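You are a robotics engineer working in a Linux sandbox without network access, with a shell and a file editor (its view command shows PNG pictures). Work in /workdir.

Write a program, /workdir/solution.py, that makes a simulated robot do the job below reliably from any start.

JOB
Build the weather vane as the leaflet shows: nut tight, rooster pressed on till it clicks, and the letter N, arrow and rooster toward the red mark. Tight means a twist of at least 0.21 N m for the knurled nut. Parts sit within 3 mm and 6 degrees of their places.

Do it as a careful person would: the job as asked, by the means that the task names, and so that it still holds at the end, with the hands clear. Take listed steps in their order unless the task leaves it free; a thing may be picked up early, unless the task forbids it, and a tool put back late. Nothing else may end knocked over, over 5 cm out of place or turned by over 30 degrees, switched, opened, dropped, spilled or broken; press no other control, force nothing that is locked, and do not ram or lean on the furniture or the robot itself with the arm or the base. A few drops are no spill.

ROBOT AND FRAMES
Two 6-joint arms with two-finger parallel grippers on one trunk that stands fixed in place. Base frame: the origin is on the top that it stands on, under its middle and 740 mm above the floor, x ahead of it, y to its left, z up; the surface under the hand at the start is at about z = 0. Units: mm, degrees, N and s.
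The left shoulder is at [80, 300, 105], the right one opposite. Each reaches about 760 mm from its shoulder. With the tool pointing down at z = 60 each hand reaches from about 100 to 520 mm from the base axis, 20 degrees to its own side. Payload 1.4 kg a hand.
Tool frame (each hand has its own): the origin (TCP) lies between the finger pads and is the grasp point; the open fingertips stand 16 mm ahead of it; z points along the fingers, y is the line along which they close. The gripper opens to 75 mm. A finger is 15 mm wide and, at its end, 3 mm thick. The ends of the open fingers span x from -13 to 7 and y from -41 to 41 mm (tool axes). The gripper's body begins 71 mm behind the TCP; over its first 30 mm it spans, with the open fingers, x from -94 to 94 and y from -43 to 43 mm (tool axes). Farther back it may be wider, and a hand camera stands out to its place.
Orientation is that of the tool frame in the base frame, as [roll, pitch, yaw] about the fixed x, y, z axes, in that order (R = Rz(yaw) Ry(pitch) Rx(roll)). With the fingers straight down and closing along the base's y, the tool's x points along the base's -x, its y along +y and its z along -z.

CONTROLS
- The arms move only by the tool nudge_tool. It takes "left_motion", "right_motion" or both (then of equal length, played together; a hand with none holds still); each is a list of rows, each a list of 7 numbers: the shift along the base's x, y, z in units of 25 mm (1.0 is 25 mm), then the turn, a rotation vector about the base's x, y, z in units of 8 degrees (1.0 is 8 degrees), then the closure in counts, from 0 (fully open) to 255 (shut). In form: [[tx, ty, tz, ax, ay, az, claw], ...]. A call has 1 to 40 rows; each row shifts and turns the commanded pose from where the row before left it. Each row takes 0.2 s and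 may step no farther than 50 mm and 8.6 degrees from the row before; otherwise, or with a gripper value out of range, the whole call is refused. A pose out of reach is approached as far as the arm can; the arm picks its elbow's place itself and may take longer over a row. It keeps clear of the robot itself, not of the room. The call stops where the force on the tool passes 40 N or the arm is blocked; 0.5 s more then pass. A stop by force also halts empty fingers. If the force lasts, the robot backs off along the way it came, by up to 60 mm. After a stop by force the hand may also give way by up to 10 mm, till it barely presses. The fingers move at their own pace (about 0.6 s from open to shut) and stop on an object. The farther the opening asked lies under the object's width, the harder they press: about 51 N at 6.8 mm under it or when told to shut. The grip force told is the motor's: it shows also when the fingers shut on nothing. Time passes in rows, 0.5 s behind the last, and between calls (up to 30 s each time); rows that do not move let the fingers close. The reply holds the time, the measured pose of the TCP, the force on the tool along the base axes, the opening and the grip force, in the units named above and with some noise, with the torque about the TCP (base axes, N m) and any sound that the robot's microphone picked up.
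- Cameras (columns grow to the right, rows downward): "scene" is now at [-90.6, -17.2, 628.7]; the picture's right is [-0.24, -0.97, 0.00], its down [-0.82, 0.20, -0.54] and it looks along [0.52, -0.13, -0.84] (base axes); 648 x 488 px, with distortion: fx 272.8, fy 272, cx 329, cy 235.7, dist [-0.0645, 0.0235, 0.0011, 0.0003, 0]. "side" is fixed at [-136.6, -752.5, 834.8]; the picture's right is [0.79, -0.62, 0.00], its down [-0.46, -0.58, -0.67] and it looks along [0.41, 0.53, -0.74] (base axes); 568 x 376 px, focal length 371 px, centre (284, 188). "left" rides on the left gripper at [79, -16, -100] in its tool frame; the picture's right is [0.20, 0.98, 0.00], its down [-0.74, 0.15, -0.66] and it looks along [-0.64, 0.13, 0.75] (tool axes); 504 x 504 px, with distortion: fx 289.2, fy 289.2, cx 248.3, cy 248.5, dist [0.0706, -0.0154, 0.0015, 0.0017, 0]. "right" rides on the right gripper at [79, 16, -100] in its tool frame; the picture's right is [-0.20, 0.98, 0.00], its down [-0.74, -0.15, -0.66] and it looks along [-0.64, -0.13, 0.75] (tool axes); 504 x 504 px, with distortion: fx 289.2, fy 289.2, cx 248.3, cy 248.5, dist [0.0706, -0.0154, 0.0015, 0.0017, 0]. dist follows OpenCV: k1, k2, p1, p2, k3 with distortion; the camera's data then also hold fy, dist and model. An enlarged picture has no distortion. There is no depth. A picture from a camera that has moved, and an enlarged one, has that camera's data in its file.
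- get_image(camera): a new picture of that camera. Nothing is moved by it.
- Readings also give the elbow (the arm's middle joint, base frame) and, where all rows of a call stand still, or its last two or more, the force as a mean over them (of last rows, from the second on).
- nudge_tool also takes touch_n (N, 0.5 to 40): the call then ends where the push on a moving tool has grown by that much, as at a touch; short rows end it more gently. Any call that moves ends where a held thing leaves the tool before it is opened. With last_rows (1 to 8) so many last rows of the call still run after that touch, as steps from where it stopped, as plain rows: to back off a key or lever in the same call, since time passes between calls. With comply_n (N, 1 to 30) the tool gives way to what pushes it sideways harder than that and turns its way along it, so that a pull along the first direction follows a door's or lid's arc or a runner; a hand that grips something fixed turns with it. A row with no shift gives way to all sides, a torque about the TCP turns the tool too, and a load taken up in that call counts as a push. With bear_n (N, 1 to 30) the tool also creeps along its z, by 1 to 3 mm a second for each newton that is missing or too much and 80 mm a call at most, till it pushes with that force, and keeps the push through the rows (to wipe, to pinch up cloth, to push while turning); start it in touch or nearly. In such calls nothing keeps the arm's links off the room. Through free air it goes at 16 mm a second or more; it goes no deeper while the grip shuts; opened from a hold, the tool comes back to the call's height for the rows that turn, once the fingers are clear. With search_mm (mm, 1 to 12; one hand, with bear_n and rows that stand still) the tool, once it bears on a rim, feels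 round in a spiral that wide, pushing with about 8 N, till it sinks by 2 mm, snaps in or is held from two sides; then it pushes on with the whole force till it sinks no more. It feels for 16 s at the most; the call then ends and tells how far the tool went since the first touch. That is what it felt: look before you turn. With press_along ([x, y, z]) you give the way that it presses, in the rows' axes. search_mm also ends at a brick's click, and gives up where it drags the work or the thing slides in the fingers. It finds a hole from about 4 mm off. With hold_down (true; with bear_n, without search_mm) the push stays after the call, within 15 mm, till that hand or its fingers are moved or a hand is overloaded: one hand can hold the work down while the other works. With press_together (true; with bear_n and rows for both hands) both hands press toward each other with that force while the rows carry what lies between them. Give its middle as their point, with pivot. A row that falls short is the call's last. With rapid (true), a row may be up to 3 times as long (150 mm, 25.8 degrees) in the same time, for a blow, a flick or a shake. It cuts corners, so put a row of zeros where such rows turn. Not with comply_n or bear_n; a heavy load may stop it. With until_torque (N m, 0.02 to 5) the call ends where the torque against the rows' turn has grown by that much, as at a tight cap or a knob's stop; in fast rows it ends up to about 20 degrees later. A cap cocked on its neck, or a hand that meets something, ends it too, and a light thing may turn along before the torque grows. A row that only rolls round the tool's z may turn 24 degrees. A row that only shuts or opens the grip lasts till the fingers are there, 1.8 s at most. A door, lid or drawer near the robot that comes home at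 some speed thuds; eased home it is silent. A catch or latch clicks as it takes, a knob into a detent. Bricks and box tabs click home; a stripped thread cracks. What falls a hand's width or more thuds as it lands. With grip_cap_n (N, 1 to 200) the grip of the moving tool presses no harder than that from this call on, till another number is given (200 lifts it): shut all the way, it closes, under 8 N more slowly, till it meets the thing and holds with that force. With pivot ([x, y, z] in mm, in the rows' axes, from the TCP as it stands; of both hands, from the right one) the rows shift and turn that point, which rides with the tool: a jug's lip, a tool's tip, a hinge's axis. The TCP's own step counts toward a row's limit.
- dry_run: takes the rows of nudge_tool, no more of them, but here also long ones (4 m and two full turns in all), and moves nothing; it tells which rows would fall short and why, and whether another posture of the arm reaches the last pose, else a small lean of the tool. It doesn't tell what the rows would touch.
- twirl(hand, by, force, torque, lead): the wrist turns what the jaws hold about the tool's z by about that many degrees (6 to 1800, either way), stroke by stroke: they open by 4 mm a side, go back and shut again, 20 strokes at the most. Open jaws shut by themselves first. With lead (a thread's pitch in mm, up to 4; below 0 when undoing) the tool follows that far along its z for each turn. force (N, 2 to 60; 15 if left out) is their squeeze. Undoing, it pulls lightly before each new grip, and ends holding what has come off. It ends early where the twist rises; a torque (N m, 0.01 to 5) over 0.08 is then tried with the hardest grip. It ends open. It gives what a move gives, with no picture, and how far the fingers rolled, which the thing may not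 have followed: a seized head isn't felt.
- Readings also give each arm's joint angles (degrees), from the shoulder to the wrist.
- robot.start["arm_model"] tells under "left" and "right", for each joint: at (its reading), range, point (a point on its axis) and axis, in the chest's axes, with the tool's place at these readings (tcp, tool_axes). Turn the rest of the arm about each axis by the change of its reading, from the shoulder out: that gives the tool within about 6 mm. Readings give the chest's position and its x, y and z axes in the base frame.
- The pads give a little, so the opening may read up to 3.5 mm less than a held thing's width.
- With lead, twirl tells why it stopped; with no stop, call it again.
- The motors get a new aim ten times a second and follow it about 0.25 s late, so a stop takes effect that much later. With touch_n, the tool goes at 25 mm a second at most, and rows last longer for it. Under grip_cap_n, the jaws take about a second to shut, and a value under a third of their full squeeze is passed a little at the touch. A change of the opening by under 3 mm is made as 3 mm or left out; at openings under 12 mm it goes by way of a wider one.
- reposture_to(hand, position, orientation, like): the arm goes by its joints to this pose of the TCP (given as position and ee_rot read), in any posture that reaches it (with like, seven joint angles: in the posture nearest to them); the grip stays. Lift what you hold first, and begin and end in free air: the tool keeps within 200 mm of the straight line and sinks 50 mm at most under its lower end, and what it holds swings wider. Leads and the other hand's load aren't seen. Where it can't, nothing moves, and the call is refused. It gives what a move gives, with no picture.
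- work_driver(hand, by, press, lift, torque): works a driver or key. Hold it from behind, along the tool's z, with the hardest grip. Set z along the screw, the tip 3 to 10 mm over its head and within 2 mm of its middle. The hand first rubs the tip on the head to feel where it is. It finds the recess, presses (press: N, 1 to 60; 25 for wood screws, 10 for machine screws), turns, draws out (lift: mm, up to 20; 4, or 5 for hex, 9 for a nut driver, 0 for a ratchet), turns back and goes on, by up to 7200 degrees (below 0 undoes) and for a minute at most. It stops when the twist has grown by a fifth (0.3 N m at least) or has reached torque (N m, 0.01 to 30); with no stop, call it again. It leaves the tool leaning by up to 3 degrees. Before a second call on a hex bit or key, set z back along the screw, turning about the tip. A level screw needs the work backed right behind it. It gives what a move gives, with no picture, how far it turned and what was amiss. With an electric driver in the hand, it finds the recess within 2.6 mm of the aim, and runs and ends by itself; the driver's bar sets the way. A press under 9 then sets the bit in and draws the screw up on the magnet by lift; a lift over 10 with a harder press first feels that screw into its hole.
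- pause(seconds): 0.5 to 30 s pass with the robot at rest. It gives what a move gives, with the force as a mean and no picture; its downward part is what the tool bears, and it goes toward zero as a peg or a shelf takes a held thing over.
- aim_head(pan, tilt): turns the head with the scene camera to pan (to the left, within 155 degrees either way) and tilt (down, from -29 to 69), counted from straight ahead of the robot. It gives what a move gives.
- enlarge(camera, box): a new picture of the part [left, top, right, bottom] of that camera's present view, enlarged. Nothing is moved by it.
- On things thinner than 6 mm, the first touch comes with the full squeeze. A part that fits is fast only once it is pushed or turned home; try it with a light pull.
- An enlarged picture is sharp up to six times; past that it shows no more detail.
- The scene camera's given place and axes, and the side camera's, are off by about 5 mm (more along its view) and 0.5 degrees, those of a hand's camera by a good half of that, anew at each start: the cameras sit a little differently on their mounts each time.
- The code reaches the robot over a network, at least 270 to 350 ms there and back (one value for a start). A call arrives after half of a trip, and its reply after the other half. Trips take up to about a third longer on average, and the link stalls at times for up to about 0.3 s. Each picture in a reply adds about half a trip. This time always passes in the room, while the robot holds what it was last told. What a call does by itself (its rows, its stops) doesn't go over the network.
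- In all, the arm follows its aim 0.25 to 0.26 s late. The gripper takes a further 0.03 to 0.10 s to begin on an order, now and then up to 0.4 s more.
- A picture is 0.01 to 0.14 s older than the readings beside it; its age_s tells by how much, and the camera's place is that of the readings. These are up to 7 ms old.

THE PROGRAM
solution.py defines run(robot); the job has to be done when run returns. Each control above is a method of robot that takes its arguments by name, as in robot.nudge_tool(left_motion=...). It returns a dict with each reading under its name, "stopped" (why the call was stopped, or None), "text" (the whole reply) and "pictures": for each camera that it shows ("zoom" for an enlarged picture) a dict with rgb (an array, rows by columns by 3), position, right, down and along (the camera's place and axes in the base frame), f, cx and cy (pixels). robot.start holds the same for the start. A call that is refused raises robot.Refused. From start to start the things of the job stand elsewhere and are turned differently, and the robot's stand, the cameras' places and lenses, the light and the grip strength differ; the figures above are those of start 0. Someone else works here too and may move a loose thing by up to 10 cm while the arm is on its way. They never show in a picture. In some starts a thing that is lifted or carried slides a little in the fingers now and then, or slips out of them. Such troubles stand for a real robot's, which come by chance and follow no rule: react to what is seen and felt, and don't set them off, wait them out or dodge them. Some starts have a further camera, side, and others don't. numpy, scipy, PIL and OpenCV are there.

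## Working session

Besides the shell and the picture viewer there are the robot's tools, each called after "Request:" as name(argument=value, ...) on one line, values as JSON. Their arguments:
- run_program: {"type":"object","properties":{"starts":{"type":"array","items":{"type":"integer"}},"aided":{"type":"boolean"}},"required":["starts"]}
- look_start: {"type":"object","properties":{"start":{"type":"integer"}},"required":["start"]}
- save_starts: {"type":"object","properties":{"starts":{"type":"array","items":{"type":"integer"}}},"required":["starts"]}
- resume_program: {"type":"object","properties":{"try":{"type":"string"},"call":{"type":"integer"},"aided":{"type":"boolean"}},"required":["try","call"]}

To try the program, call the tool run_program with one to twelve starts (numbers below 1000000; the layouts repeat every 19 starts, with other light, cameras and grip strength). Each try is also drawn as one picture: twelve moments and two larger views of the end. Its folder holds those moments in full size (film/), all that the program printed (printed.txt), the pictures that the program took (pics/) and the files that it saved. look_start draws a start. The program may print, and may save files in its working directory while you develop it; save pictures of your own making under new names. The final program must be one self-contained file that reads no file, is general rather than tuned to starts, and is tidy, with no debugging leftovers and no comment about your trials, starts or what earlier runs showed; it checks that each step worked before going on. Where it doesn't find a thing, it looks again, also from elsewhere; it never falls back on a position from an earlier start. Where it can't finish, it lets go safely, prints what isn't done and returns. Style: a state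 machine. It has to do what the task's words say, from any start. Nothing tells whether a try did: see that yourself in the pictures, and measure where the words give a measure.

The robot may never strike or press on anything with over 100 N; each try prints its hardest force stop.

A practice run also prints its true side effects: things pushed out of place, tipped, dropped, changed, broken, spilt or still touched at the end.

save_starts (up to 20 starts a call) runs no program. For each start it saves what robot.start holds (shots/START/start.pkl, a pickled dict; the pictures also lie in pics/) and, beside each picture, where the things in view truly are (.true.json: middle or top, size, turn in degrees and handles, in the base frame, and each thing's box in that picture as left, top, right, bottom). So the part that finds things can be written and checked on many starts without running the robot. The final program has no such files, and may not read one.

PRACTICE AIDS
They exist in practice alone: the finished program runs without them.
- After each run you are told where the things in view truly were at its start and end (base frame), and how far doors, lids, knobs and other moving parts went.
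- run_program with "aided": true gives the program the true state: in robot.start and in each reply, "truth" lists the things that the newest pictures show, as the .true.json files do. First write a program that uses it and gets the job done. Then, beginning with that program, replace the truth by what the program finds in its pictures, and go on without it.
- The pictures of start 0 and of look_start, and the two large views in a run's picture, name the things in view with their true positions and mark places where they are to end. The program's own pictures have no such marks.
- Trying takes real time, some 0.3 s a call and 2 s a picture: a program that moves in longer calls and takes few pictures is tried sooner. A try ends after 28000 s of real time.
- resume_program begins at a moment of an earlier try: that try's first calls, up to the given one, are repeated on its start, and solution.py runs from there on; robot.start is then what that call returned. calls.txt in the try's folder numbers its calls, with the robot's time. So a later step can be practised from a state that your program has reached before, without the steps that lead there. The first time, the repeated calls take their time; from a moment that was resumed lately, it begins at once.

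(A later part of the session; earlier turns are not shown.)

```bash
cd /workdir && cat src/s50_rig.py src/s60_skills.py
```

```text
# ---------------------------------------------------------------- moving and looking

PLAY = {"base": 0, "holder": (0.8, 0.8, 0, 0, 0, 0.4), "mast": (0.25, 0.25, 0.1, 0.6, 0.6, 1),
        "cross": (0.3, 0.3, 0.2, 0.8, 0.8, 1.5), "arrow": (0.3, 0.3, 0.2, 0.8, 0.8, 2)}
ADRIFT = np.array([3, 3, 3, 0.8, 0.8, 1.5])  # how far from where it is expected even a thing that cannot be moved may show
ENOUGH = 0.55  # the share of a thing's edges that a picture must show
LOW_THINGS = 40  # travel stays above whatever may lie unseen on the table


def claw_for(gap):
    return int(np.clip(round(255 * (1 - gap / 75)), 0, 255))


def eased(poses, mm, degrees):
    """Poses along a densely given path, one to a row, beginning and ending slowly."""
    steps = np.array([difference(b, a) for a, b in zip(poses, poses[1:])])
    along = np.r_[0, np.cumsum(np.maximum(norm(steps[:, :3]) / mm, norm(steps[:, 3:]) / degrees) + 1e-9)]
    count = 1
    while (speeds := np.minimum(np.minimum(np.arange(count) + 1, count - np.arange(count)) / 3, 1)).sum() < along[-1]:
        count += 1
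    places = np.interp(np.cumsum(speeds) / speeds.sum() * along[-1], along, np.arange(len(poses)))
    return [moved(poses[k], steps[k] * (place - k)) for place, k in zip(places, np.minimum(places.astype(int), len(steps) - 1))]


class Rig:
    """The robot together with all that is believed about it and about the things around it."""

    def __init__(self, robot):
        self.robot, self.belief = robot, Belief()
        self.clicked = self.thudded = False  # whether these sounds have been heard
        self.things = {name: Thing(self.belief, name) for name in SHAPES}
        self.arms = {hand: Arm(self.belief, hand, robot.start) for hand in HANDS}
        self.cameras = {name: Camera(self.belief, name, robot.start["pictures"][name], self.arms.get(name))
                        for name in ("scene", *HANDS)}
        self.fence, self.random = Fence(), np.random.default_rng(0)
        for arm in self.arms.values():
            self.fence.admit(SHOULDER[arm.hand])
            self.fence.admit(arm.read[:3, 3])

    def other(self, arm):
        return self.arms[HANDS[arm.hand == "right"]]

    def note(self, reply):
        for arm in self.arms.values():
            arm.update(reply)
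        self.clicked |= "snap" in reply["text"]
        self.thudded |= "thud" in reply["text"]
        return reply

    # Moves. Poses are true poses of the tool unless they are called readings.

    def play(self, arm, readings, **options):
        """Leads the arm's aim through these readings, one to a row; the reply of the last call is returned."""
        steps = [difference(b, a) for a, b in zip([arm.aim] + readings, readings)]
        rows = [[float(value) for value in (*step[:3] / 25, *step[3:] / 8, arm.claw)] for step in steps]
        for first in range(0, len(rows), 40):
            reply = self.note(self.robot.nudge_tool(**{arm.hand + "_motion": rows[first:first + 40]}, **options))
            stopped = reply["stopped"] or "out of reach" in reply["text"] and "at the end of its reach"
            arm.aim = arm.read if stopped else readings[:first + 40][-1]
            if arm.load and not arm.holding():
                raise Trouble(f"the {arm.load.name} slipped out of the fingers")
            if stopped and (options or not reply["stopped"] and norm(difference(readings[-1], arm.read)) < 8):
                break
            if stopped:
                raise Trouble(f"the {arm.hand} arm stopped: {stopped}")
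        return reply

    def push(self, arm, *poses, mm=15, degrees=5, **options):
        """Moves the aim straight from pose to pose, whether or not the soft arm can follow."""
        return self.play(arm, eased([arm.aim] + [arm.reading_for(where) for where in poses], mm, degrees), **options)

    def glide(self, arm, *poses, **options):
        """Moves a tool that is in free air straight from pose to pose, making up for what it trails its aim."""
        arm.aim = arm.read
        return self.push(arm, *poses, **options)

    def relax(self, arm):
        """Takes back what the aim has been pushed beyond the tool."""
        self.play(arm, eased([arm.aim, arm.read], 8, 3))

    def settle(self, arm, where, mm=1.0, tries=4):
        """Corrects for sag and friction until the tool rests at the pose."""
        wound = np.zeros(6)
        for _ in range(tries):
            off = difference(arm.reading_for(where), arm.read)
            if norm(off[:3]) < mm and norm(off[3:]) < 0.7 * mm:
                break
            if "out of reach" in self.glide(arm, where)["text"] and norm(difference(where, arm.pose())[:3]) > 2.5:
                raise Trouble(f"the {arm.hand} arm does not reach")
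            wound += difference(arm.aim, arm.read)
            if norm(wound[:3]) > 10 or dot(arm.force, unit(off[:3])) < -15:
                arm.aim = moved(arm.read, wound)
                raise Trouble(f"something is in the way of the {arm.hand} hand")

    def solids(self, *without):
        return [solid for thing in self.things.values() if thing not in without for solid in thing.solids()] + [self.fence]

    def space(self, arm, gap=None, postures=()):
        """The room for this arm's travel, with what it holds; the other arm is going to take the postures."""
        load = as_balls(carry(arm.load.relative(), arm.load.shape.hull(10)), 3) if arm.load else np.zeros((0, 4))
        return Space(arm.hand, round(arm.gap if gap is None else gap), self.solids(arm.load),
                     [self.other(arm).true_joints(), *postures], load, LOW_THINGS)

    def travel(self, arm, where, gap=None, stop_short=False):
        """Takes the tool clear of everything to a pose, or only to the start of the last, straight stretch.

        The fingers take the new gap only after the hand has backed out into the open.
        """
        space, speed = self.space(arm, gap), (42, 8) if not arm.load else (15, 4) if arm.load.shape.round else (28, 6)
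        out, before = self.space(arm).way_out(arm, arm.pose(), space), space.way_out(arm, where, space)
        ends = backward(arm.hand, np.array([out, before]))
        way = space.route(*ends, 22) or space.route(*ends, 12)
        if way is None:
            raise Trouble(f"there is no clear way for the {arm.hand} arm")
        if norm(difference(out, arm.pose())) > 3:
            self.glide(arm, out, mm=20)
        corners, readings = [arm.joints] + [arm.joints_for(forward(arm.hand, joints)) for joints in way], []
        for a, b in zip(corners, corners[1:]):
            postures = np.linspace(a, b, int(np.abs(b - a).max() / 3) + 2)
            readings += eased([forward(arm.hand, joints) for joints in postures], *speed)
        if not stop_short:
            readings += eased([readings[-1], arm.reading_for(where)], 20, 5)
        arm.aim, arm.claw = arm.read, arm.claw if gap is None else claw_for(gap)
        self.play(arm, readings)

    def grip(self, arm, gap, **options):
        arm.claw = claw_for(gap)
        return self.play(arm, [arm.aim], **options)

    # Looks.

    def picture(self, camera, points=None, margin=10):
        """A new picture, enlarged around the points if there are any."""
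        if points is None:
            view = View(self.robot.get_image(camera=camera.name)["pictures"][camera.name])
        else:
            view = View(self.robot.enlarge(camera=camera.name, box=camera.box(points, margin))["pictures"]["zoom"])
        if camera.arm:
            camera.arm.set_read(view.given @ inverse(camera.mount))
        else:
            camera.mount = view.given
        for arm in self.arms.values():
            if arm is camera.arm or arm.load:
                arm.refresh()
        return view

    def faces(self, *without):
        """All that can hide a thing from a camera."""
        return np.vstack([arm.faces() for arm in self.arms.values() if arm not in without]
                         + [carry(thing.pose(), thing.shape.faces) for thing in self.things.values()
                            if thing not in without and thing.known() and thing.name not in TALL])

    def in_view(self, camera, thing):
        """Whether a good part of a thing should show in a camera's picture."""
        eye, pixels = inverse(camera.pose()), camera.pixels(thing.points())
        inside = ((pixels > 10) & (pixels < camera.size - 10)).all(1)
        return (inside & ~hidden(carry(eye, thing.points()), carry(eye, self.faces(thing)))).mean() > 0.4

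    def match(self, camera, view, thing, doubt=0):
        """Lays a thing on a picture, allowing that it has moved by the doubt (mm and degrees, in its parent's axes)."""
        expected, covariance = self.belief.expect(lambda: inverse(camera.pose()) @ thing.pose())
        covariance += model_noise(expected)
        eye = inverse(camera.pose())
        root = np.kron(np.eye(2), (eye @ thing.parent.pose() if thing.parent else eye)[:3, :3]) * doubt
        match = Match(view, thing.shape, expected, covariance + root @ root.T, carry(eye, self.faces(thing)))
        match.surprise = match.distance(covariance)
        return match

    def observe(self, camera, view, thing, doubt=None, least=ENOUGH):
        """Learns a thing's pose from a picture, where it is expected or else within the doubt; tells whether it was seen.

        A thing that cannot have moved is believed to be off its place only if it shows plainly there.
        """
        match, movable, widened = self.match(camera, view, thing), doubt is not None and doubt is not ADRIFT, False
        if doubt is not None and match.count and (match.found < 0.8 or match.surprise > 4):
            wider = self.match(camera, view, thing, doubt)
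            gain = wider.found * min(wider.count / match.count / 0.85, 1) - match.credit()
            if gain > (-0.01 if match.surprise > 4 else max(0.08, 16 / match.count)) and (movable or wider.plain()):
                match, widened = wider, True
        thing.evidence += (match.credit() - 0.5) * match.count
        if match.credit() < (0.63 if isinstance(thing.parent, Arm) else least) or match.count < 25:
            return False
        if widened and movable:
            self.belief.loosen(thing.name, doubt, thing.anchor[:3, :3].T)
        elif match.surprise > 3.5:
            if not (movable or match.plain()):
                return False
            times = min(match.surprise / 3.5, 2)
            self.belief.loosen((camera.name, "drift" if camera.arm else "mount"), np.multiply(Arm.DRIFT, times))
            self.unsettle(thing, times)
        self.belief.learn(lambda: inverse(camera.pose()) @ thing.pose(), match.pose, match.information, match.pull,
                          model_noise(match.pose))
        return True

    def unsettle(self, thing, times=1):
        """A thing has been touched: it, and all that bears it, may have shifted within its play."""
        for bearer in thing.bearers():
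            self.belief.loosen(bearer.name, np.multiply(PLAY.get(bearer.name, (0.3, 0.3, 0.2, 0.7, 0.7, 1)), times))

    def calibrate_camera(self, arm):
        """Finds how a hand's camera sits on its mount from the fingers in its picture."""
        camera, fingers = self.cameras[arm.hand], finger_shape(arm.gap)
        view = self.picture(camera, carry(arm.pose(), fingers.hull()), 12)
        match = Match(view, fingers, *self.belief.expect(lambda: inverse(camera.seat())), np.zeros((0, 3, 3)))
        if match.found > 0.5:
            self.belief.learn(lambda: inverse(camera.seat()), match.pose, match.information, match.pull,
                              np.diag(np.square([0.2, 0.6, 0.8, 0.5, 0.5, 0.3])))
        return match.found > 0.5


# ---------------------------------------------------------------- picking and placing

SLID = np.array([2.5, 0.5, 2.5, 1.5, 4, 1.5])  # how far a thing may slide between the fingers, in the tool's axes
NUDGED = np.array([4, 4, 0.5, 1, 1, 4])
ASKEW = np.array([1, 1, 4, 3, 3, 5])
SWUNG = np.array([0, 0, 0, 0, 0, 12])
LOOSE = {"arrow": SWUNG, "holder": NUDGED}
MIRRORING = ("mast", "rooster")  # their long, grazing faces take on the look of what is behind them
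WEIGHTS = {"mast": 2.3}  # N


def slid(thing):
    """A ball slides, but nothing turns it, and the reflections on it must not be taken for the rims of a tilted bore."""
    return SLID * (1, 1, 1, 0.2, 0.2, 0.2) if thing.shape.sphere else SLID


def borne(rig, host):
    return [thing for thing in rig.things.values() if thing.parent is host]


def around(rig, host, thing, doubt):
    """The doubts with which to look at a thing and, before it, at its host, at what bears that and at what else that bears."""
    if isinstance(host, Thing):
        others = host.bearers()[-2:] + borne(rig, host)
    else:
        others = [] if host else grounds_at(rig, thing.points())
    doubts = {other: LOOSE.get(other.name, ADRIFT if other is host else None) for other in others if other is not thing}
    return {**doubts, thing: doubt}


def reach_for(rig, thing, leg):
    """Brings the open fingers round a part, looking on the way, since it may have been moved."""
    arm, camera, (symmetry, skew) = leg.arm, rig.cameras[leg.arm.hand], leg.side
    tool, opening = spin(skew) @ leg.hold.tool, leg.hold.opening + 1.5 * abs(skew)
    thing.pass_to(thing.parent, symmetry)
    planned, in_hand = thing.pose(), isinstance(thing.parent, Arm)
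    doubt = slid(thing) if in_hand else NUDGED + TIPPY.get(thing.name, 0)
    least = 0.43 if thing.name in MIRRORING and thing.parent is rig.things["holder"] else ENOUGH

    def look_again():
        if thing not in look(rig, camera, around(rig, thing.parent, thing, doubt), thing.points(), 20, least):
            thing.lost = not in_hand
            raise Trouble(f"the {thing.name} is not where it was")
        if norm(thing.pose()[:3, 3] - planned[:3, 3]) > 15:
            raise Trouble(f"the {thing.name} has moved")

    rig.travel(arm, planned @ tool @ STANDOFF, opening, stop_short=True)
    if not rig.in_view(camera, thing):
        for _ in views_of(rig, arm, thing.points(), (0, 25, 220)):
            look_again()
        rig.travel(arm, thing.pose() @ tool @ STANDOFF, opening)
    for stages in ((50, 24), (0,)):
        if rig.in_view(camera, thing):
            look_again()
        way = np.array(approach(thing.pose() @ tool))
        if Space(arm.hand, round(opening), rig.solids(thing)).clearance(backward(arm.hand, way), tips=0).min() < 0:
            raise Trouble(f"there is no room to take the {thing.name} like this")
        rig.glide(arm, *[thing.pose() @ tool @ shift(z=-back) for back in stages], mm=12)
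    rig.settle(arm, thing.pose() @ tool, 1.4)
    if leg.hold.further:
        rig.play(arm, eased([arm.aim, arm.aim @ shift(z=leg.hold.further)], 3, 3))


def take(rig, thing, leg):
    """Shuts the fingers, which centre and square the part, and lifts it free or has the other hand let go of it."""
    arm, hold = leg.arm, leg.hold
    rig.grip(arm, 0, grip_cap_n=200)
    if abs(arm.gap - hold.width + 1.2) > 3.3:
        rig.grip(arm, hold.opening)
        raise Trouble(f"the fingers missed the {thing.name}")
    parent, anchor = thing.parent, thing.relative()
    if isinstance(parent, Thing):
        rig.unsettle(parent)
    thing.pass_to(arm, spin(leg.side[1]))
    arm.load, arm.grasp = thing, arm.gap
    squared = 0 if thing.shape.sphere else 1
    rig.belief.loosen(thing.name, (0.7, 3, 0.7, 1 + 2 * squared, 1.5, 1 + 2 * squared), thing.anchor[:3, :3].T)
    rig.belief.learn(lambda: thing.relative() @ hold.tool, np.eye(4), np.diag([0, 2, 0, 2 * squared, 0, 2 * squared]))
    if isinstance(parent, Arm):
        withdraw(rig, parent, 16, 50)
    elif not draw_up(rig, arm, thing.entry + 16, WEIGHTS.get(thing.name, 0.5)):
        arm.load = None
        thing.put(parent, anchor, ON_TABLE / 4, thing.entry)
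        rig.grip(arm, hold.opening)
        raise Trouble(f"the {thing.name} is stuck")


def withdraw(rig, arm, spare=13, back=35):
    """Opens the fingers a little and takes them straight back."""
    arm.load = None
    rig.grip(arm, arm.gap + spare)
    rig.glide(arm, arm.pose() @ shift(z=-back), mm=10)


def draw_up(rig, arm, height, weight):
    """Lifts the held part straight up; the joints' aims lead for its weight, since a sagging wrist wedges it in its slot."""
    start, point = arm.read, arm.load.relative()[:3, 3]
    joints = backward(arm.hand, np.array([shift(z=rise) @ start for rise in np.r_[0, np.arange(0, height, 3), height]]))
    for pull in (weight, weight + 2.5):
        way = [forward(arm.hand, q - give(arm.hand, q, point) * pull) for q in joints]
        rig.play(arm, way[:2] + eased(way[1:], 8, 3))
        if norm(arm.read[:3, 3] - start[:3, 3] - height * UP) < 7.5 + 2 * (pull - weight):
            return True
        rig.play(arm, eased([way[-1], way[0], start], 8, 3))
    return False


def side_view(rig, arm, points, postures=(), angle=90):
    """Sends the other hand, or else the head, to see the points at this angle to this hand's line of sight."""
    best = bearing_of(points.mean(0) - rig.cameras[arm.hand].pose()[:3, 3]) + angle
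    options = grid(range(-180, 180, 15), (20, 32, 44, 55, 65), (170, 220, 280, 350, 430))
    costs = 2.5 * np.sin((options[:, 0] - best) * DEG) ** 2 + np.abs(options[:, 1] - 48) / 40 + options[:, 2] / 200
    return go_to_see(rig, rig.other(arm), points, options, costs, postures) or head_on(rig, points.mean(0))


def look_at_load(rig, arm):
    """Finds how the part lies in the fingers, where it may have slid; false if it should show and does not."""
    def others():
        yield head_on(rig, arm.load.pose()[:3, 3])
        yield side_view(rig, arm, arm.load.points())

    own = rig.cameras[arm.hand]
    if look(rig, own, {arm.load: slid(arm.load)}, margin=12) or not rig.in_view(own, arm.load):
        return True
    return any(look(rig, camera, {arm.load: 3 * SLID}, margin=36) for camera in itertools.chain([own], others()))


def at_fingertips(leg):
    """Whether a round part has slid so far that the fingers no longer reach round it."""
    return leg.arm.load.shape.round and norm((leg.arm.load.relative() @ leg.hold.tool)[:3, 3]) > 8


def put_down(rig, arm):
    """Lowers a part until it or the hand touches something, and lets go of it."""
    lowest = min(arm.load.points()[:, 2].min(), arm.pose()[2, 3] - 10)
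    rig.glide(arm, shift(z=-max(lowest, 0) - 3) @ arm.pose(), mm=3, touch_n=8)
    rig.relax(arm)
    arm.load.forget()
    withdraw(rig, arm)


def goal_of(leg, rise, aside=(0, 0)):
    """The tool's pose when the held part is this far above its seat."""
    return leg.berth.pose() @ spin(leg.turn) @ shift(*aside, rise) @ leg.berth.rest @ inverse(leg.arm.load.relative())


def offset(leg):
    """Where the held part is, counted from its seat."""
    return carry(inverse(leg.berth.pose() @ spin(leg.turn)), leg.arm.load.pose()[:3, 3]) - leg.berth.rest[:3, 3]


def glance(rig, leg, camera, wide=1):
    """One look at the held part together with what it goes on; returns what was seen."""
    thing = leg.arm.load
    points = carry(thing.pose(), np.vstack([circle(15, -35), circle(15, 40)]))
    return set(look(rig, camera, around(rig, leg.berth.host, thing, slid(thing) * wide), points, 20 * wide))


def watch(rig, leg):
    """The cameras that see the held part go in: one from the side, and the hand's own.

    Where the hand's own shows nothing but the part, the other hand first looks in its stead.
    """
    arm, berth, own = leg.arm, leg.berth, rig.cameras[leg.arm.hand]
    points = carry(berth.pose(), circle(12, berth.mouth()) + np.arange(-2, 6)[:, None] * UP * 3)
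    low = goal_of(leg, berth.shortfall(leg.hold))
    postures = backward(arm.hand, np.array([low, low @ STANDOFF]))
    if glance(rig, leg, own) <= {arm.load}:
        glance(rig, leg, side_view(rig, arm, points, postures, 0))
    return [side_view(rig, arm, points, postures), own]


def inspect(rig, leg, cameras):
    """Looks at the held part together with what it goes on, and more widely if either fails to show.

    The mast, which cannot have been moved, may be hidden or show only by what sits on it.
    """
    thing, host = leg.arm.load, leg.berth.host
    seen, marks, missed = set(), {host, *borne(rig, host)} if leg.berth.threaded() else {host}, False
    for wide in (1, 3):
        for camera in cameras if wide == 1 else cameras + [head_on(rig, thing.pose()[:3, 3])]:
            shown = glance(rig, leg, camera, wide)
            missed |= thing not in shown and rig.in_view(camera, thing)
            seen |= shown
        if thing in seen and seen & marks and not missed:
            return
    for needed in [thing] if leg.berth.threaded() else [thing, host]:
        if needed not in seen:
            raise Trouble(f"the {needed.name} is not to be seen")


def near_side(leg):
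    """An offset toward the wrist: the chamfer on that side steers the soft arm, whereas the one beyond would lock it."""
    wrist = links(leg.arm.hand, leg.arm.true_joints())[2][0]
    return 2.0 * unit(carry(inverse(leg.berth.pose() @ spin(leg.turn)), wrist) - leg.berth.entry * UP)[:2]


def line_up(rig, leg, cameras, rise, aside):
    """Brings the held part down to this height over its seat, step by step, until it is seen to be in line."""
    arm = leg.arm
    for _ in range(6):
        inspect(rig, leg, cameras)
        at, off = offset(leg), difference(goal_of(leg, rise, aside), arm.pose())
        if norm(at[:2] - aside) < 1.2 and abs(at[2] - rise) < 2.5 and norm(off[3:]) < 1.5:
            break
        if arm.room(goal := goal_of(leg, rise + 3 * (norm(at[:2] - aside) > 3), aside)) < -5:
            raise Trouble(f"the {arm.hand} arm cannot hold the {arm.load.name} in line")
        rig.settle(arm, goal, tries=3)


def lower(rig, leg, aside=np.zeros(2)):
    """Takes the part down as far as the hand can go, or until it touches; the offset ends once it is in."""
    rises = np.linspace(offset(leg)[2], leg.berth.shortfall(leg.hold) - 2, 9)[1:]
    shares = np.clip((rises - leg.berth.entry + 12) / 6, 0, 1)
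    rig.push(leg.arm, *[goal_of(leg, rise, aside * share) for rise, share in zip(rises, shares)], mm=5, touch_n=15)
    if leg.berth.host:
        rig.unsettle(leg.berth.host)


def lift_clear(rig, arm, berth, above=HOVER):
    """Lifts the held part straight up if it is in or on the berth."""
    at = arm.load.pose()[:3, 3] - berth.place()[:3, 3]
    if norm(at[:2]) < 25 and at[2] < berth.entry + above - 2:
        rig.glide(arm, *[shift(z=rise) @ arm.pose() for rise in np.linspace(0, berth.entry + above - at[2], 5)], mm=8)


def let_go(rig, leg):
    rig.relax(leg.arm)
    leg.berth.receive(leg.arm.load, leg.turn)
    withdraw(rig, leg.arm)


def confirm(rig, thing, cameras):
    """Whether a part is seen where it has been put: by these cameras, or else from other places."""
    def others():
        yield head_on(rig, thing.pose()[:3, 3])
        for arm in rig.arms.values():
            park(rig, rig.other(arm))
            yield from views_of(rig, arm, thing.points(), (-40, 35, 200), (40, 35, 200))

    doubt = ASKEW + LOOSE.get(thing.name, 0) if thing.parent else NUDGED + TIPPY.get(thing.name, 0)
    doubts, thing.evidence = around(rig, thing.parent, thing, doubt), 0
    return any(thing in look(rig, camera, doubts, thing.points(), 20, 0.6) and thing.evidence > 0
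               for camera in itertools.chain(cameras, others()))
```

```bash
cd /workdir && cat src/s35_belief.py | sed -n 60,226p; ls runs | tail -30; ls runs/051_start164 runs/051_start164/m | head -40; cat dev/harness.py
```

```text
            step = before + gain @ (pull - information @ off) - self.mean
            self.mean += step
            if np.abs(step).max() < 0.7:
                break
        self.covariance -= gain @ information @ link.T
        self.covariance = (self.covariance + self.covariance.T) / 2


ON_TABLE = np.array([8, 8, 0.2, 0.15, 0.15, 4])


class Thing:
    """A thing whose pose is believed relative to its parent: the table (None), another thing or an arm."""

    def __init__(self, belief, name):
        self.belief, self.name, self.shape = belief, name, SHAPES[name]
        self.evidence = 0  # edge points that pictures have shown, less those that they have failed to show
        self.forget()

    def put(self, parent, anchor, spread, entry=0):
        """The thing is at the anchor, give or take the spread in its parent's axes, and comes free when lifted by entry."""
        self.parent, self.anchor, self.entry, self.lost = parent, anchor, entry, False
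        self.belief.fade(self.name, 0, 0)
        self.belief.loosen(self.name, spread, anchor[:3, :3].T)

    def forget(self):
        self.put(None, shift(z=-2000), ON_TABLE)
        self.lost, self.hint = True, 0

    def suspect(self, where, hint):
        """A lost thing is kept where most speaks for it, so that the arms avoid that place and look at it."""
        if hint > self.hint:
            self.anchor, self.hint = where, hint

    def known(self):
        return not any(bearer.lost for bearer in self.bearers())

    def relative(self):
        return self.anchor @ twist(self.belief[self.name])

    def pose(self):
        return self.parent.pose() @ self.relative() if self.parent else self.relative()

    def pass_to(self, parent, symmetry=np.eye(4)):
        """Changes the parent, or the choice among frames in which the thing looks the same, and keeps what is known."""
        def relative():
            return (inverse(parent.pose()) @ self.pose() if parent else self.pose()) @ symmetry

        anchor = relative()
        self.belief.redefine(self.name, self.belief.slopes(lambda: inverse(anchor) @ relative())[1])
        self.parent, self.anchor = parent, anchor

    def bearers(self):
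        """The things that this one rests on, from below, and then itself."""
        return (self.parent.bearers() if isinstance(self.parent, Thing) else []) + [self]

    def points(self):
        return carry(self.pose(), self.shape.hull())

    def solids(self):
        where = self.pose()
        return [solid.at(where) for solid in self.shape.solids]


class Arm:
    """An arm's readings, and the errors that lie between them and where its tool and camera truly are."""
    DRIFT = (1.2, 1.2, 1.2, 0.25, 0.25, 0.25)

    def __init__(self, belief, hand, reply):
        self.belief, self.hand, self.claw = belief, hand, 0
        self.load, self.grasp = None, 0  # what the hand holds, and the gap at which it took it
        self.update(reply)
        self.looked, self.aim = self.joints, self.read
        for name, spread in (("joints", (1.5, 1.5, 1.5, 2, 2.5, 2.5)), ("foot", (4, 2.5, 3, 0.5, 0.7, 0.5)),
                             ("flange", (2.5, 2.5, 4, 0.3, 0.3, 0.3)), ("drift", self.DRIFT)):
            belief.fade((hand, name), 0, spread)

    def update(self, reply):
        roll, pitch, yaw = reply[self.hand + "_ee_rot"]
        self.set_read(pose(rz(yaw) @ ry(pitch) @ rx(roll), reply[self.hand + "_position"]))
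        self.gap = reply[self.hand + "_finger_gap"]
        self.force = np.array(reply.get(self.hand + "_mean force") or reply[self.hand + "_contact_force"], float)
        self.torque = np.array(reply[self.hand + "_torque"], float)

    def holding(self):
        return self.gap > max(self.grasp - 6, 2)

    def set_read(self, read):
        self.read, self.joints = read, backward(self.hand, read)

    def memory(self, joints):
        """How much of the error found at the last look still holds at these joint angles."""
        return np.exp(-(norm(joints - self.looked) / 45) ** 2)

    def refresh(self):
        """Before a look: the error that no model explains has changed with the posture."""
        if norm(self.joints - self.looked) > 0.3:
            self.belief.fade((self.hand, "drift"), 0.98 * self.memory(self.joints), self.DRIFT)
            self.looked = self.joints

    def _ends(self, joints):
        foot = shift(*SHOULDER[self.hand])
        return (foot @ twist(self.belief[self.hand, "foot"]) @ inverse(foot),
                twist(self.belief[self.hand, "flange"] + self.belief[self.hand, "drift"] * self.memory(joints)))

    def pose(self):
        foot, flange = self._ends(self.joints)
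        return foot @ forward(self.hand, self.joints + self.belief[self.hand, "joints"]) @ flange

    def joints_for(self, where):
        """The joint readings at which the tool truly has this pose."""
        joints = self.looked
        for _ in range(2):
            foot, flange = self._ends(joints)
            joints = backward(self.hand, inverse(foot) @ where @ inverse(flange)) - self.belief[self.hand, "joints"]
        return joints

    def room(self, poses):
        """Degrees left to the nearest joint limit, for many poses of the tool."""
        foot, flange = self._ends(self.joints)
        joints = backward(self.hand, inverse(foot) @ poses @ inverse(flange))
        return joint_room(self.hand, joints - self.belief[self.hand, "joints"])

    def reading_for(self, where):
        return forward(self.hand, self.joints_for(where))

    def true_joints(self):
        return backward(self.hand, self.pose())

    def faces(self):
        frames = [pose(rot, at) for at, rot in links(self.hand, self.true_joints())]
        return np.vstack([carry(frame, faces) for frame, faces in zip(frames, (*ARM_FACES, hand_faces(self.hand, self.gap)))])


class Camera:
    """The scene camera, or one that rides on an arm."""

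    def __init__(self, belief, name, picture, arm=None):
        self.belief, self.name, self.arm = belief, name, arm
        view = View(picture)
        self.mount = inverse(arm.read) @ view.given if arm else view.given
        self.size, self.distortion = view.size, np.array(picture.get("dist", np.zeros(5)), float)
        self.matrix = np.r_[np.c_[np.diag(view.focal), view.centre], [(0, 0, 1)]]
        belief.fade((name, "mount"), 0, (2.7, 2.7, 5, 0.5, 0.5, 0.5) if arm else (5, 5, 9, 0.5, 0.5, 0.5))

    def seat(self):
        return self.mount @ twist(self.belief[self.name, "mount"])

    def pose(self):
        return self.arm.pose() @ self.seat() if self.arm else self.seat()

    def pixels(self, points):
        """Where points appear in the full, distorted picture."""
        seen = carry(inverse(self.pose()), points)
        rays = np.c_[np.clip(seen[:, :2] / np.maximum(seen[:, 2:], 1), -1.5, 1.5), np.ones(len(seen))]
        return cv2.projectPoints(rays, np.zeros(3), np.zeros(3), self.matrix, self.distortion)[0][:, 0]

    def box(self, points, margin):
        """The part of the picture that holds these points with a margin (mm) around them."""
        pixels = np.clip(self.pixels(points), 0, self.size)
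        low, high = pixels.min(0), pixels.max(0)
        spare = 2 * margin * self.matrix[0, 0] / norm(np.mean(points, 0) - self.pose()[:3, 3])
        size = np.clip(((high - low + spare) / self.size).max(), 1 / 6, 1) * self.size
        corner = np.clip((low + high - size) / 2, 0, self.size - size)
        return [float(value) for value in (*corner, *(corner + size))]


048_start142
048_start143
048_start144
048_start145
048_start146
049_start134
050_start147
050_start148
050_start149
050_start150
050_start151
050_start152
050_start153
050_start155
050_start156
050_start157
050_start158
050_start159
051_start160
051_start161
051_start162
051_start163
051_start164
051_start165
051_start166
051_start167
051_start168
051_start169
051_start170
051_start171
runs/051_start164:
calls.txt
film
film.png
log.txt
m
ov
pics
printed.txt
solution.py

runs/051_start164/m:
0005.png
0005_base.pkl
0006.png
0006_holder.pkl
0007.png
0007_cross.pkl
0008.png
0008_arrow.pkl
0009.png
0009_arrow.pkl
0010.png
0010_arrow.pkl
0011.png
0011_large ball.pkl
0012.png
0012_sleeve.pkl
0013.png
0013_nut.pkl
0016.png
0016_arrow.pkl
0017.png
0017_arrow.pkl
0018.png
0018_arrow.pkl
0021.png
0021_arrow.pkl
0022.png
0022_arrow.pkl
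"""Logging, overlays and checkpoints for practice runs."""
from sim2 import *
import lib,sys,os,re
class Proxy:
    def __init__(s,robot,n=0): s.r=robot;s.n=n;s.start=robot.start;s.Refused=robot.Refused;s.last=None;s.verbose=False;s.truth={}
    def __getattr__(s,name):
        def call(**kw):
            r=getattr(s.r,name)(**kw);s.n+=1
            for t in r.get('truth') or []: s.truth[TN.get(t['name'],t['name'])]=t
            if name=='nudge_tool':
                s.last=r;h='left' if 'left_motion' in kw else 'right';rows=np.array(kw[h+'_motion']);opt={k:v for k,v in kw.items() if 'motion' not in k}
                extra=r['text'].split('\n')
                extra=' | '.join(l for l in extra if not l.startswith(('left_','right_','t:','chest','head')) and 'joints allow' not in l)
                LOG('#%d t%.1f %s n%d d%s c%d %s -> p%s F%s M%s gap%.1f/%.0f %s'%(s.n,r['t'],h[0],len(rows),np.round(rows[:,:6].sum(0)*[25,25,25,8,8,8],1),rows[-1,6],opt or '',r[h+'_position'],r.get(h+'_mean force') or r[h+'_contact_force'],r[h+'_torque'],r[h+'_finger_gap'],r[h+'_finger_force'],extra))
            return r
        return call
def LOG(*a):
    with open('log.txt','a') as f: print(re.sub(' +',' ',' '.join(map(str,a))),file=f)
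def overlay(view,shape,where,faces,col,im,k=1):
    e=Edges(view,shape,where,faces,1500)
    for u in e.pixels:
        u=(u+0.5)*k-0.5;cv2.circle(im,(int(u[0]*16),int(u[1]*16)),7,col,-1,cv2.LINE_AA,4)
_M=lib.Match.__init__
CUR={'robot':None}
def _match(self,view,shape,expected,covariance,faces,*a,**k):
    t0=time.process_time();_M(self,view,shape,expected,covariance,faces,*a,**k)
    if CUR['robot'] is None: return
    name=next((n for n,s in SHAPES.items() if s is shape),'other');n=CUR['robot'].n
    if not hasattr(view,'im'): view.im=(255*(view.rgb[...,::-1]/255.)**0.75).astype(np.uint8)
    overlay(view,shape,self.pose,faces,(0,255,0) if self.found>0.55 else (0,0,255),view.im)
    os.makedirs('ov',exist_ok=True);cv2.imwrite('ov/%04d.jpg'%n,view.im,[1,90])
    if self.count:
        os.makedirs('m',exist_ok=True)
        if not os.path.exists('m/%04d.png'%n): cv2.imwrite('m/%04d.png'%n,view.rgb[...,::-1])
        near=faces[(faces[...,2].min(1)<expected[2,3]+150)].astype(np.float32)
        pickle.dump(dict(focal=view.focal,centre=view.centre,name=name,expected=expected,covariance=covariance,faces=near,pose=self.pose,found=self.found),open('m/%04d_%s.pkl'%(n,name),'wb'))
    if self.count: LOG('   @%d %-10s found %.2f n%d off%s sd%s cpu%.1f'%(n,name,self.found,self.count,np.round(difference(self.pose,expected),1),np.round(np.sqrt(np.diag(covariance)),1),time.process_time()-t0))
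lib.Match.__init__=_match
def begin(robot,n=0):
    p=CUR['robot']=Proxy(robot,n);return p
def checkpoint(rig,tag,**more):
    r=rig.robot;rig.robot=None
    pickle.dump((rig,r.n,more),open('ck_%s.pkl'%tag.replace(' ','_'),'wb'));rig.robot=r;LOG('== checkpoint',tag,'call',r.n);print('ck',tag,r.n,end='; ')
def restore(robot,path):
    rig,n,more=pickle.load(open(path,'rb'));rig.robot=begin(robot,n)
    for t in rig.things.values():
        t.shape=SHAPES[t.name]
        if not hasattr(t,'entry'): t.entry=PART[t.name].entry if t.parent else 0
    for a in rig.arms.values():
        if not hasattr(a,'aim'): a.aim=a.read
    return rig,more
def which_start():
    return int(os.path.basename(os.getcwd()).split('start')[1].split('_')[0])

def load_match(f):
    d=pickle.load(open(f,'rb'));rgb=cv2.imread(f[:f.rindex('/')+5]+'.png')[...,::-1]
    d['view']=View(dict(right=(1,0,0),down=(0,1,0),along=(0,0,1),position=(0,0,0),f=d['focal'][0],fy=d['focal'][1],cx=d['centre'][0]+.5,cy=d['centre'][1]+.5,rgb=rgb));d['file']=f
    return d


STATES='wake survey choose find offer_arrow pick shove carry put_down set_down insert click release check tighten point review finish recover give_up inspect_all hand_over'.split()
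def _wrap(name):
    f=getattr(lib.Job,name)
    @functools.wraps(f)
    def g(self):
        r=self.rig.robot;part=self.todo[0].name if self.todo else '-'
        LOG('== %s %s call %d t%.0f real%.0f'%(name,part,r.n,r.last['t'] if r.last else 0,time.time()-T0))
        if name in('choose','tighten','point','recover','insert','finish'):
            self.rig.robot=None;pickle.dump((self,name,r.n),open('ck_%04d_%s_%s.pkl'%(r.n,name,part.replace(' ','')),'wb'));self.rig.robot=r
        try: nxt=f(self)
        except Exception as e:
            LOG('!! TROUBLE',name,part,'call',r.n,repr(e))
            if part in 'NSWE' and ('nowhere' in repr(e) or self.tries>12) and not any(a.load for a in self.rig.arms.values()):
                LOG('!! SKIP',part);print('SKIP',part);self.todo.pop(0);self.begin_step();return self.choose
            if 'nowhere' in repr(e) or self.tries>12: raise RuntimeError('abort: '+repr(e))
            raise
        hs=lambda:' '.join('%s %.1f'%(n,heading(inverse(self.rig.things['base'].pose())@self.rig.things[n].pose())) for n in('mast','cross','arrow') if self.rig.things[n].bearers()[0].name=='base')
        if name=='check': LOG('SEAT',part,difference(self.rig.things[part].relative(),self.leg.berth.seat),hs())
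        if name in('tighten','finish'): LOG('SEAT --',hs(),'base',self.rig.things['base'].pose()[:3,3].round(1),'%.1f'%heading(self.rig.things['base'].pose()))
        return nxt
    setattr(lib.Job,name,g)
T0=time.time()
for _n in STATES:
    if hasattr(lib.Job,_n): _wrap(_n)
def _log_fn(name,after):
    f=getattr(lib,name)
    def g(*a,**k):
        v=f(*a,**k);after(v,*a,**k);return v
    setattr(lib,name,g)
_log_fn('inspect',lambda v,rig,leg,c:LOG('OFF',leg.arm.load.name,difference(inverse(leg.berth.pose()@spin(leg.turn))@leg.arm.load.pose(),np.eye(4)),'grip',difference(leg.arm.load.relative()@leg.hold.tool,np.eye(4))))
def _plan(l):
  if not l.berth: return LOG('PLAN shove',l.arm.hand,l.hold.width)
  LOG('PLAN',l.hold.name,l.arm.hand,'tilt',tilt_of(l.hold),'w',l.hold.width,'cost %.1f'%l.cost,'turn',l.turn,'skew',l.side and l.side[1],'->',l.berth.host and l.berth.host.name,'final' if l.berth.final else 'aloft' if l.berth.aloft else 'rest',l.berth.place()[:3,3].round())
_log_fn('reach_for',lambda *a:None)
_rf=lib.reach_for
def _reach(rig,thing,leg): _plan(leg);return _rf(rig,thing,leg)
lib.reach_for=_reach
_log_fn('plan_placing',lambda v,*a:v and _plan(v))
_sb=lib.Site.best
def _best(s,r):
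    keep,CUR['robot']=CUR['robot'],None;v=_sb(s,r);CUR['robot']=keep
    if keep:
        view,eye,faces,_=s.sights[-1];im=view.rgb[...,::-1].copy();overlay(view,s.shape,eye@v[1],faces,(255,0,0),im);os.makedirs('ov',exist_ok=True);cv2.imwrite('ov/%04d.jpg'%keep.n,im)
        LOG('HUNT site call',keep.n,len(s.sights),s.spot.round(),'%.2f'%v[0],v[1][:3,3].round(),'up',v[1][2,:3],'yaw %.0f'%heading(v[1]))
    return v
lib.Site.best=_best
_log_fn('make_sure',lambda v,rig,part,w:LOG('HUNT sure',v,rig.things[part.name].pose()[:3,3].round(1),'up',rig.things[part.name].pose()[2,:3],'low %.1f'%rig.things[part.name].points()[:,2].min()))
_log_fn('look_at_load',lambda v,rig,arm:LOG('LOAD',v,rig.belief[arm.load.name]))
_log_fn('plan_strokes',lambda v,rig:LOG('PLAN strokes',v[0].hand,tilt_of(v[1]),v[2:]))
_log_fn('heading_on_base',lambda v,rig,t:LOG('HEADING %s %.1f'%(t.name,v),'call',rig.robot.n))
def _wl(name):
    f=getattr(lib.Wrench,name)
    def g(s,*a):
        v=f(s,*a);LOG('NUT',name,v,s.nut.relative()[:3,3],'Mz %.2f'%s.arm.torque[2]);return v
    setattr(lib.Wrench,name,g)
_wl('look');_wl('pull')
def devrun(robot,ck=None,only=None,thud=False,state=None):
    if ck:
        job,name,n=pickle.load(open(ck,'rb'));job.rig.robot=begin(robot,n)
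        for t in job.rig.things.values(): t.shape=SHAPES[t.name]
        job.todo=[PARTS[p.name] for p in job.todo]
        for k,v in dict(tries=0,shunned=[],hitches=0,spot=None,repairs=0).items():
            if not hasattr(job,k): setattr(job,k,v)
        if not hasattr(job.rig,'random'): job.rig.random=np.random.default_rng(0)
        if not hasattr(job.rig,'clicked'): job.rig.clicked=False
        job.home=job.choose
        if thud or not hasattr(job.rig,'thudded'): job.rig.thudded=thud
        name=state or name
    else: job,name=lib.Job(begin(robot)),'wake'
    if only: job.todo=[PARTS[n] for n in only]
    try: job.run(getattr(job,name))
    except Exception:
        import traceback;print(traceback.format_exc()[-1500:]);LOG(traceback.format_exc())
    print('base %.1f'%heading(job.rig.things['base'].pose()),'calls',job.rig.robot.n,'real %d'%(time.time()-T0))
```

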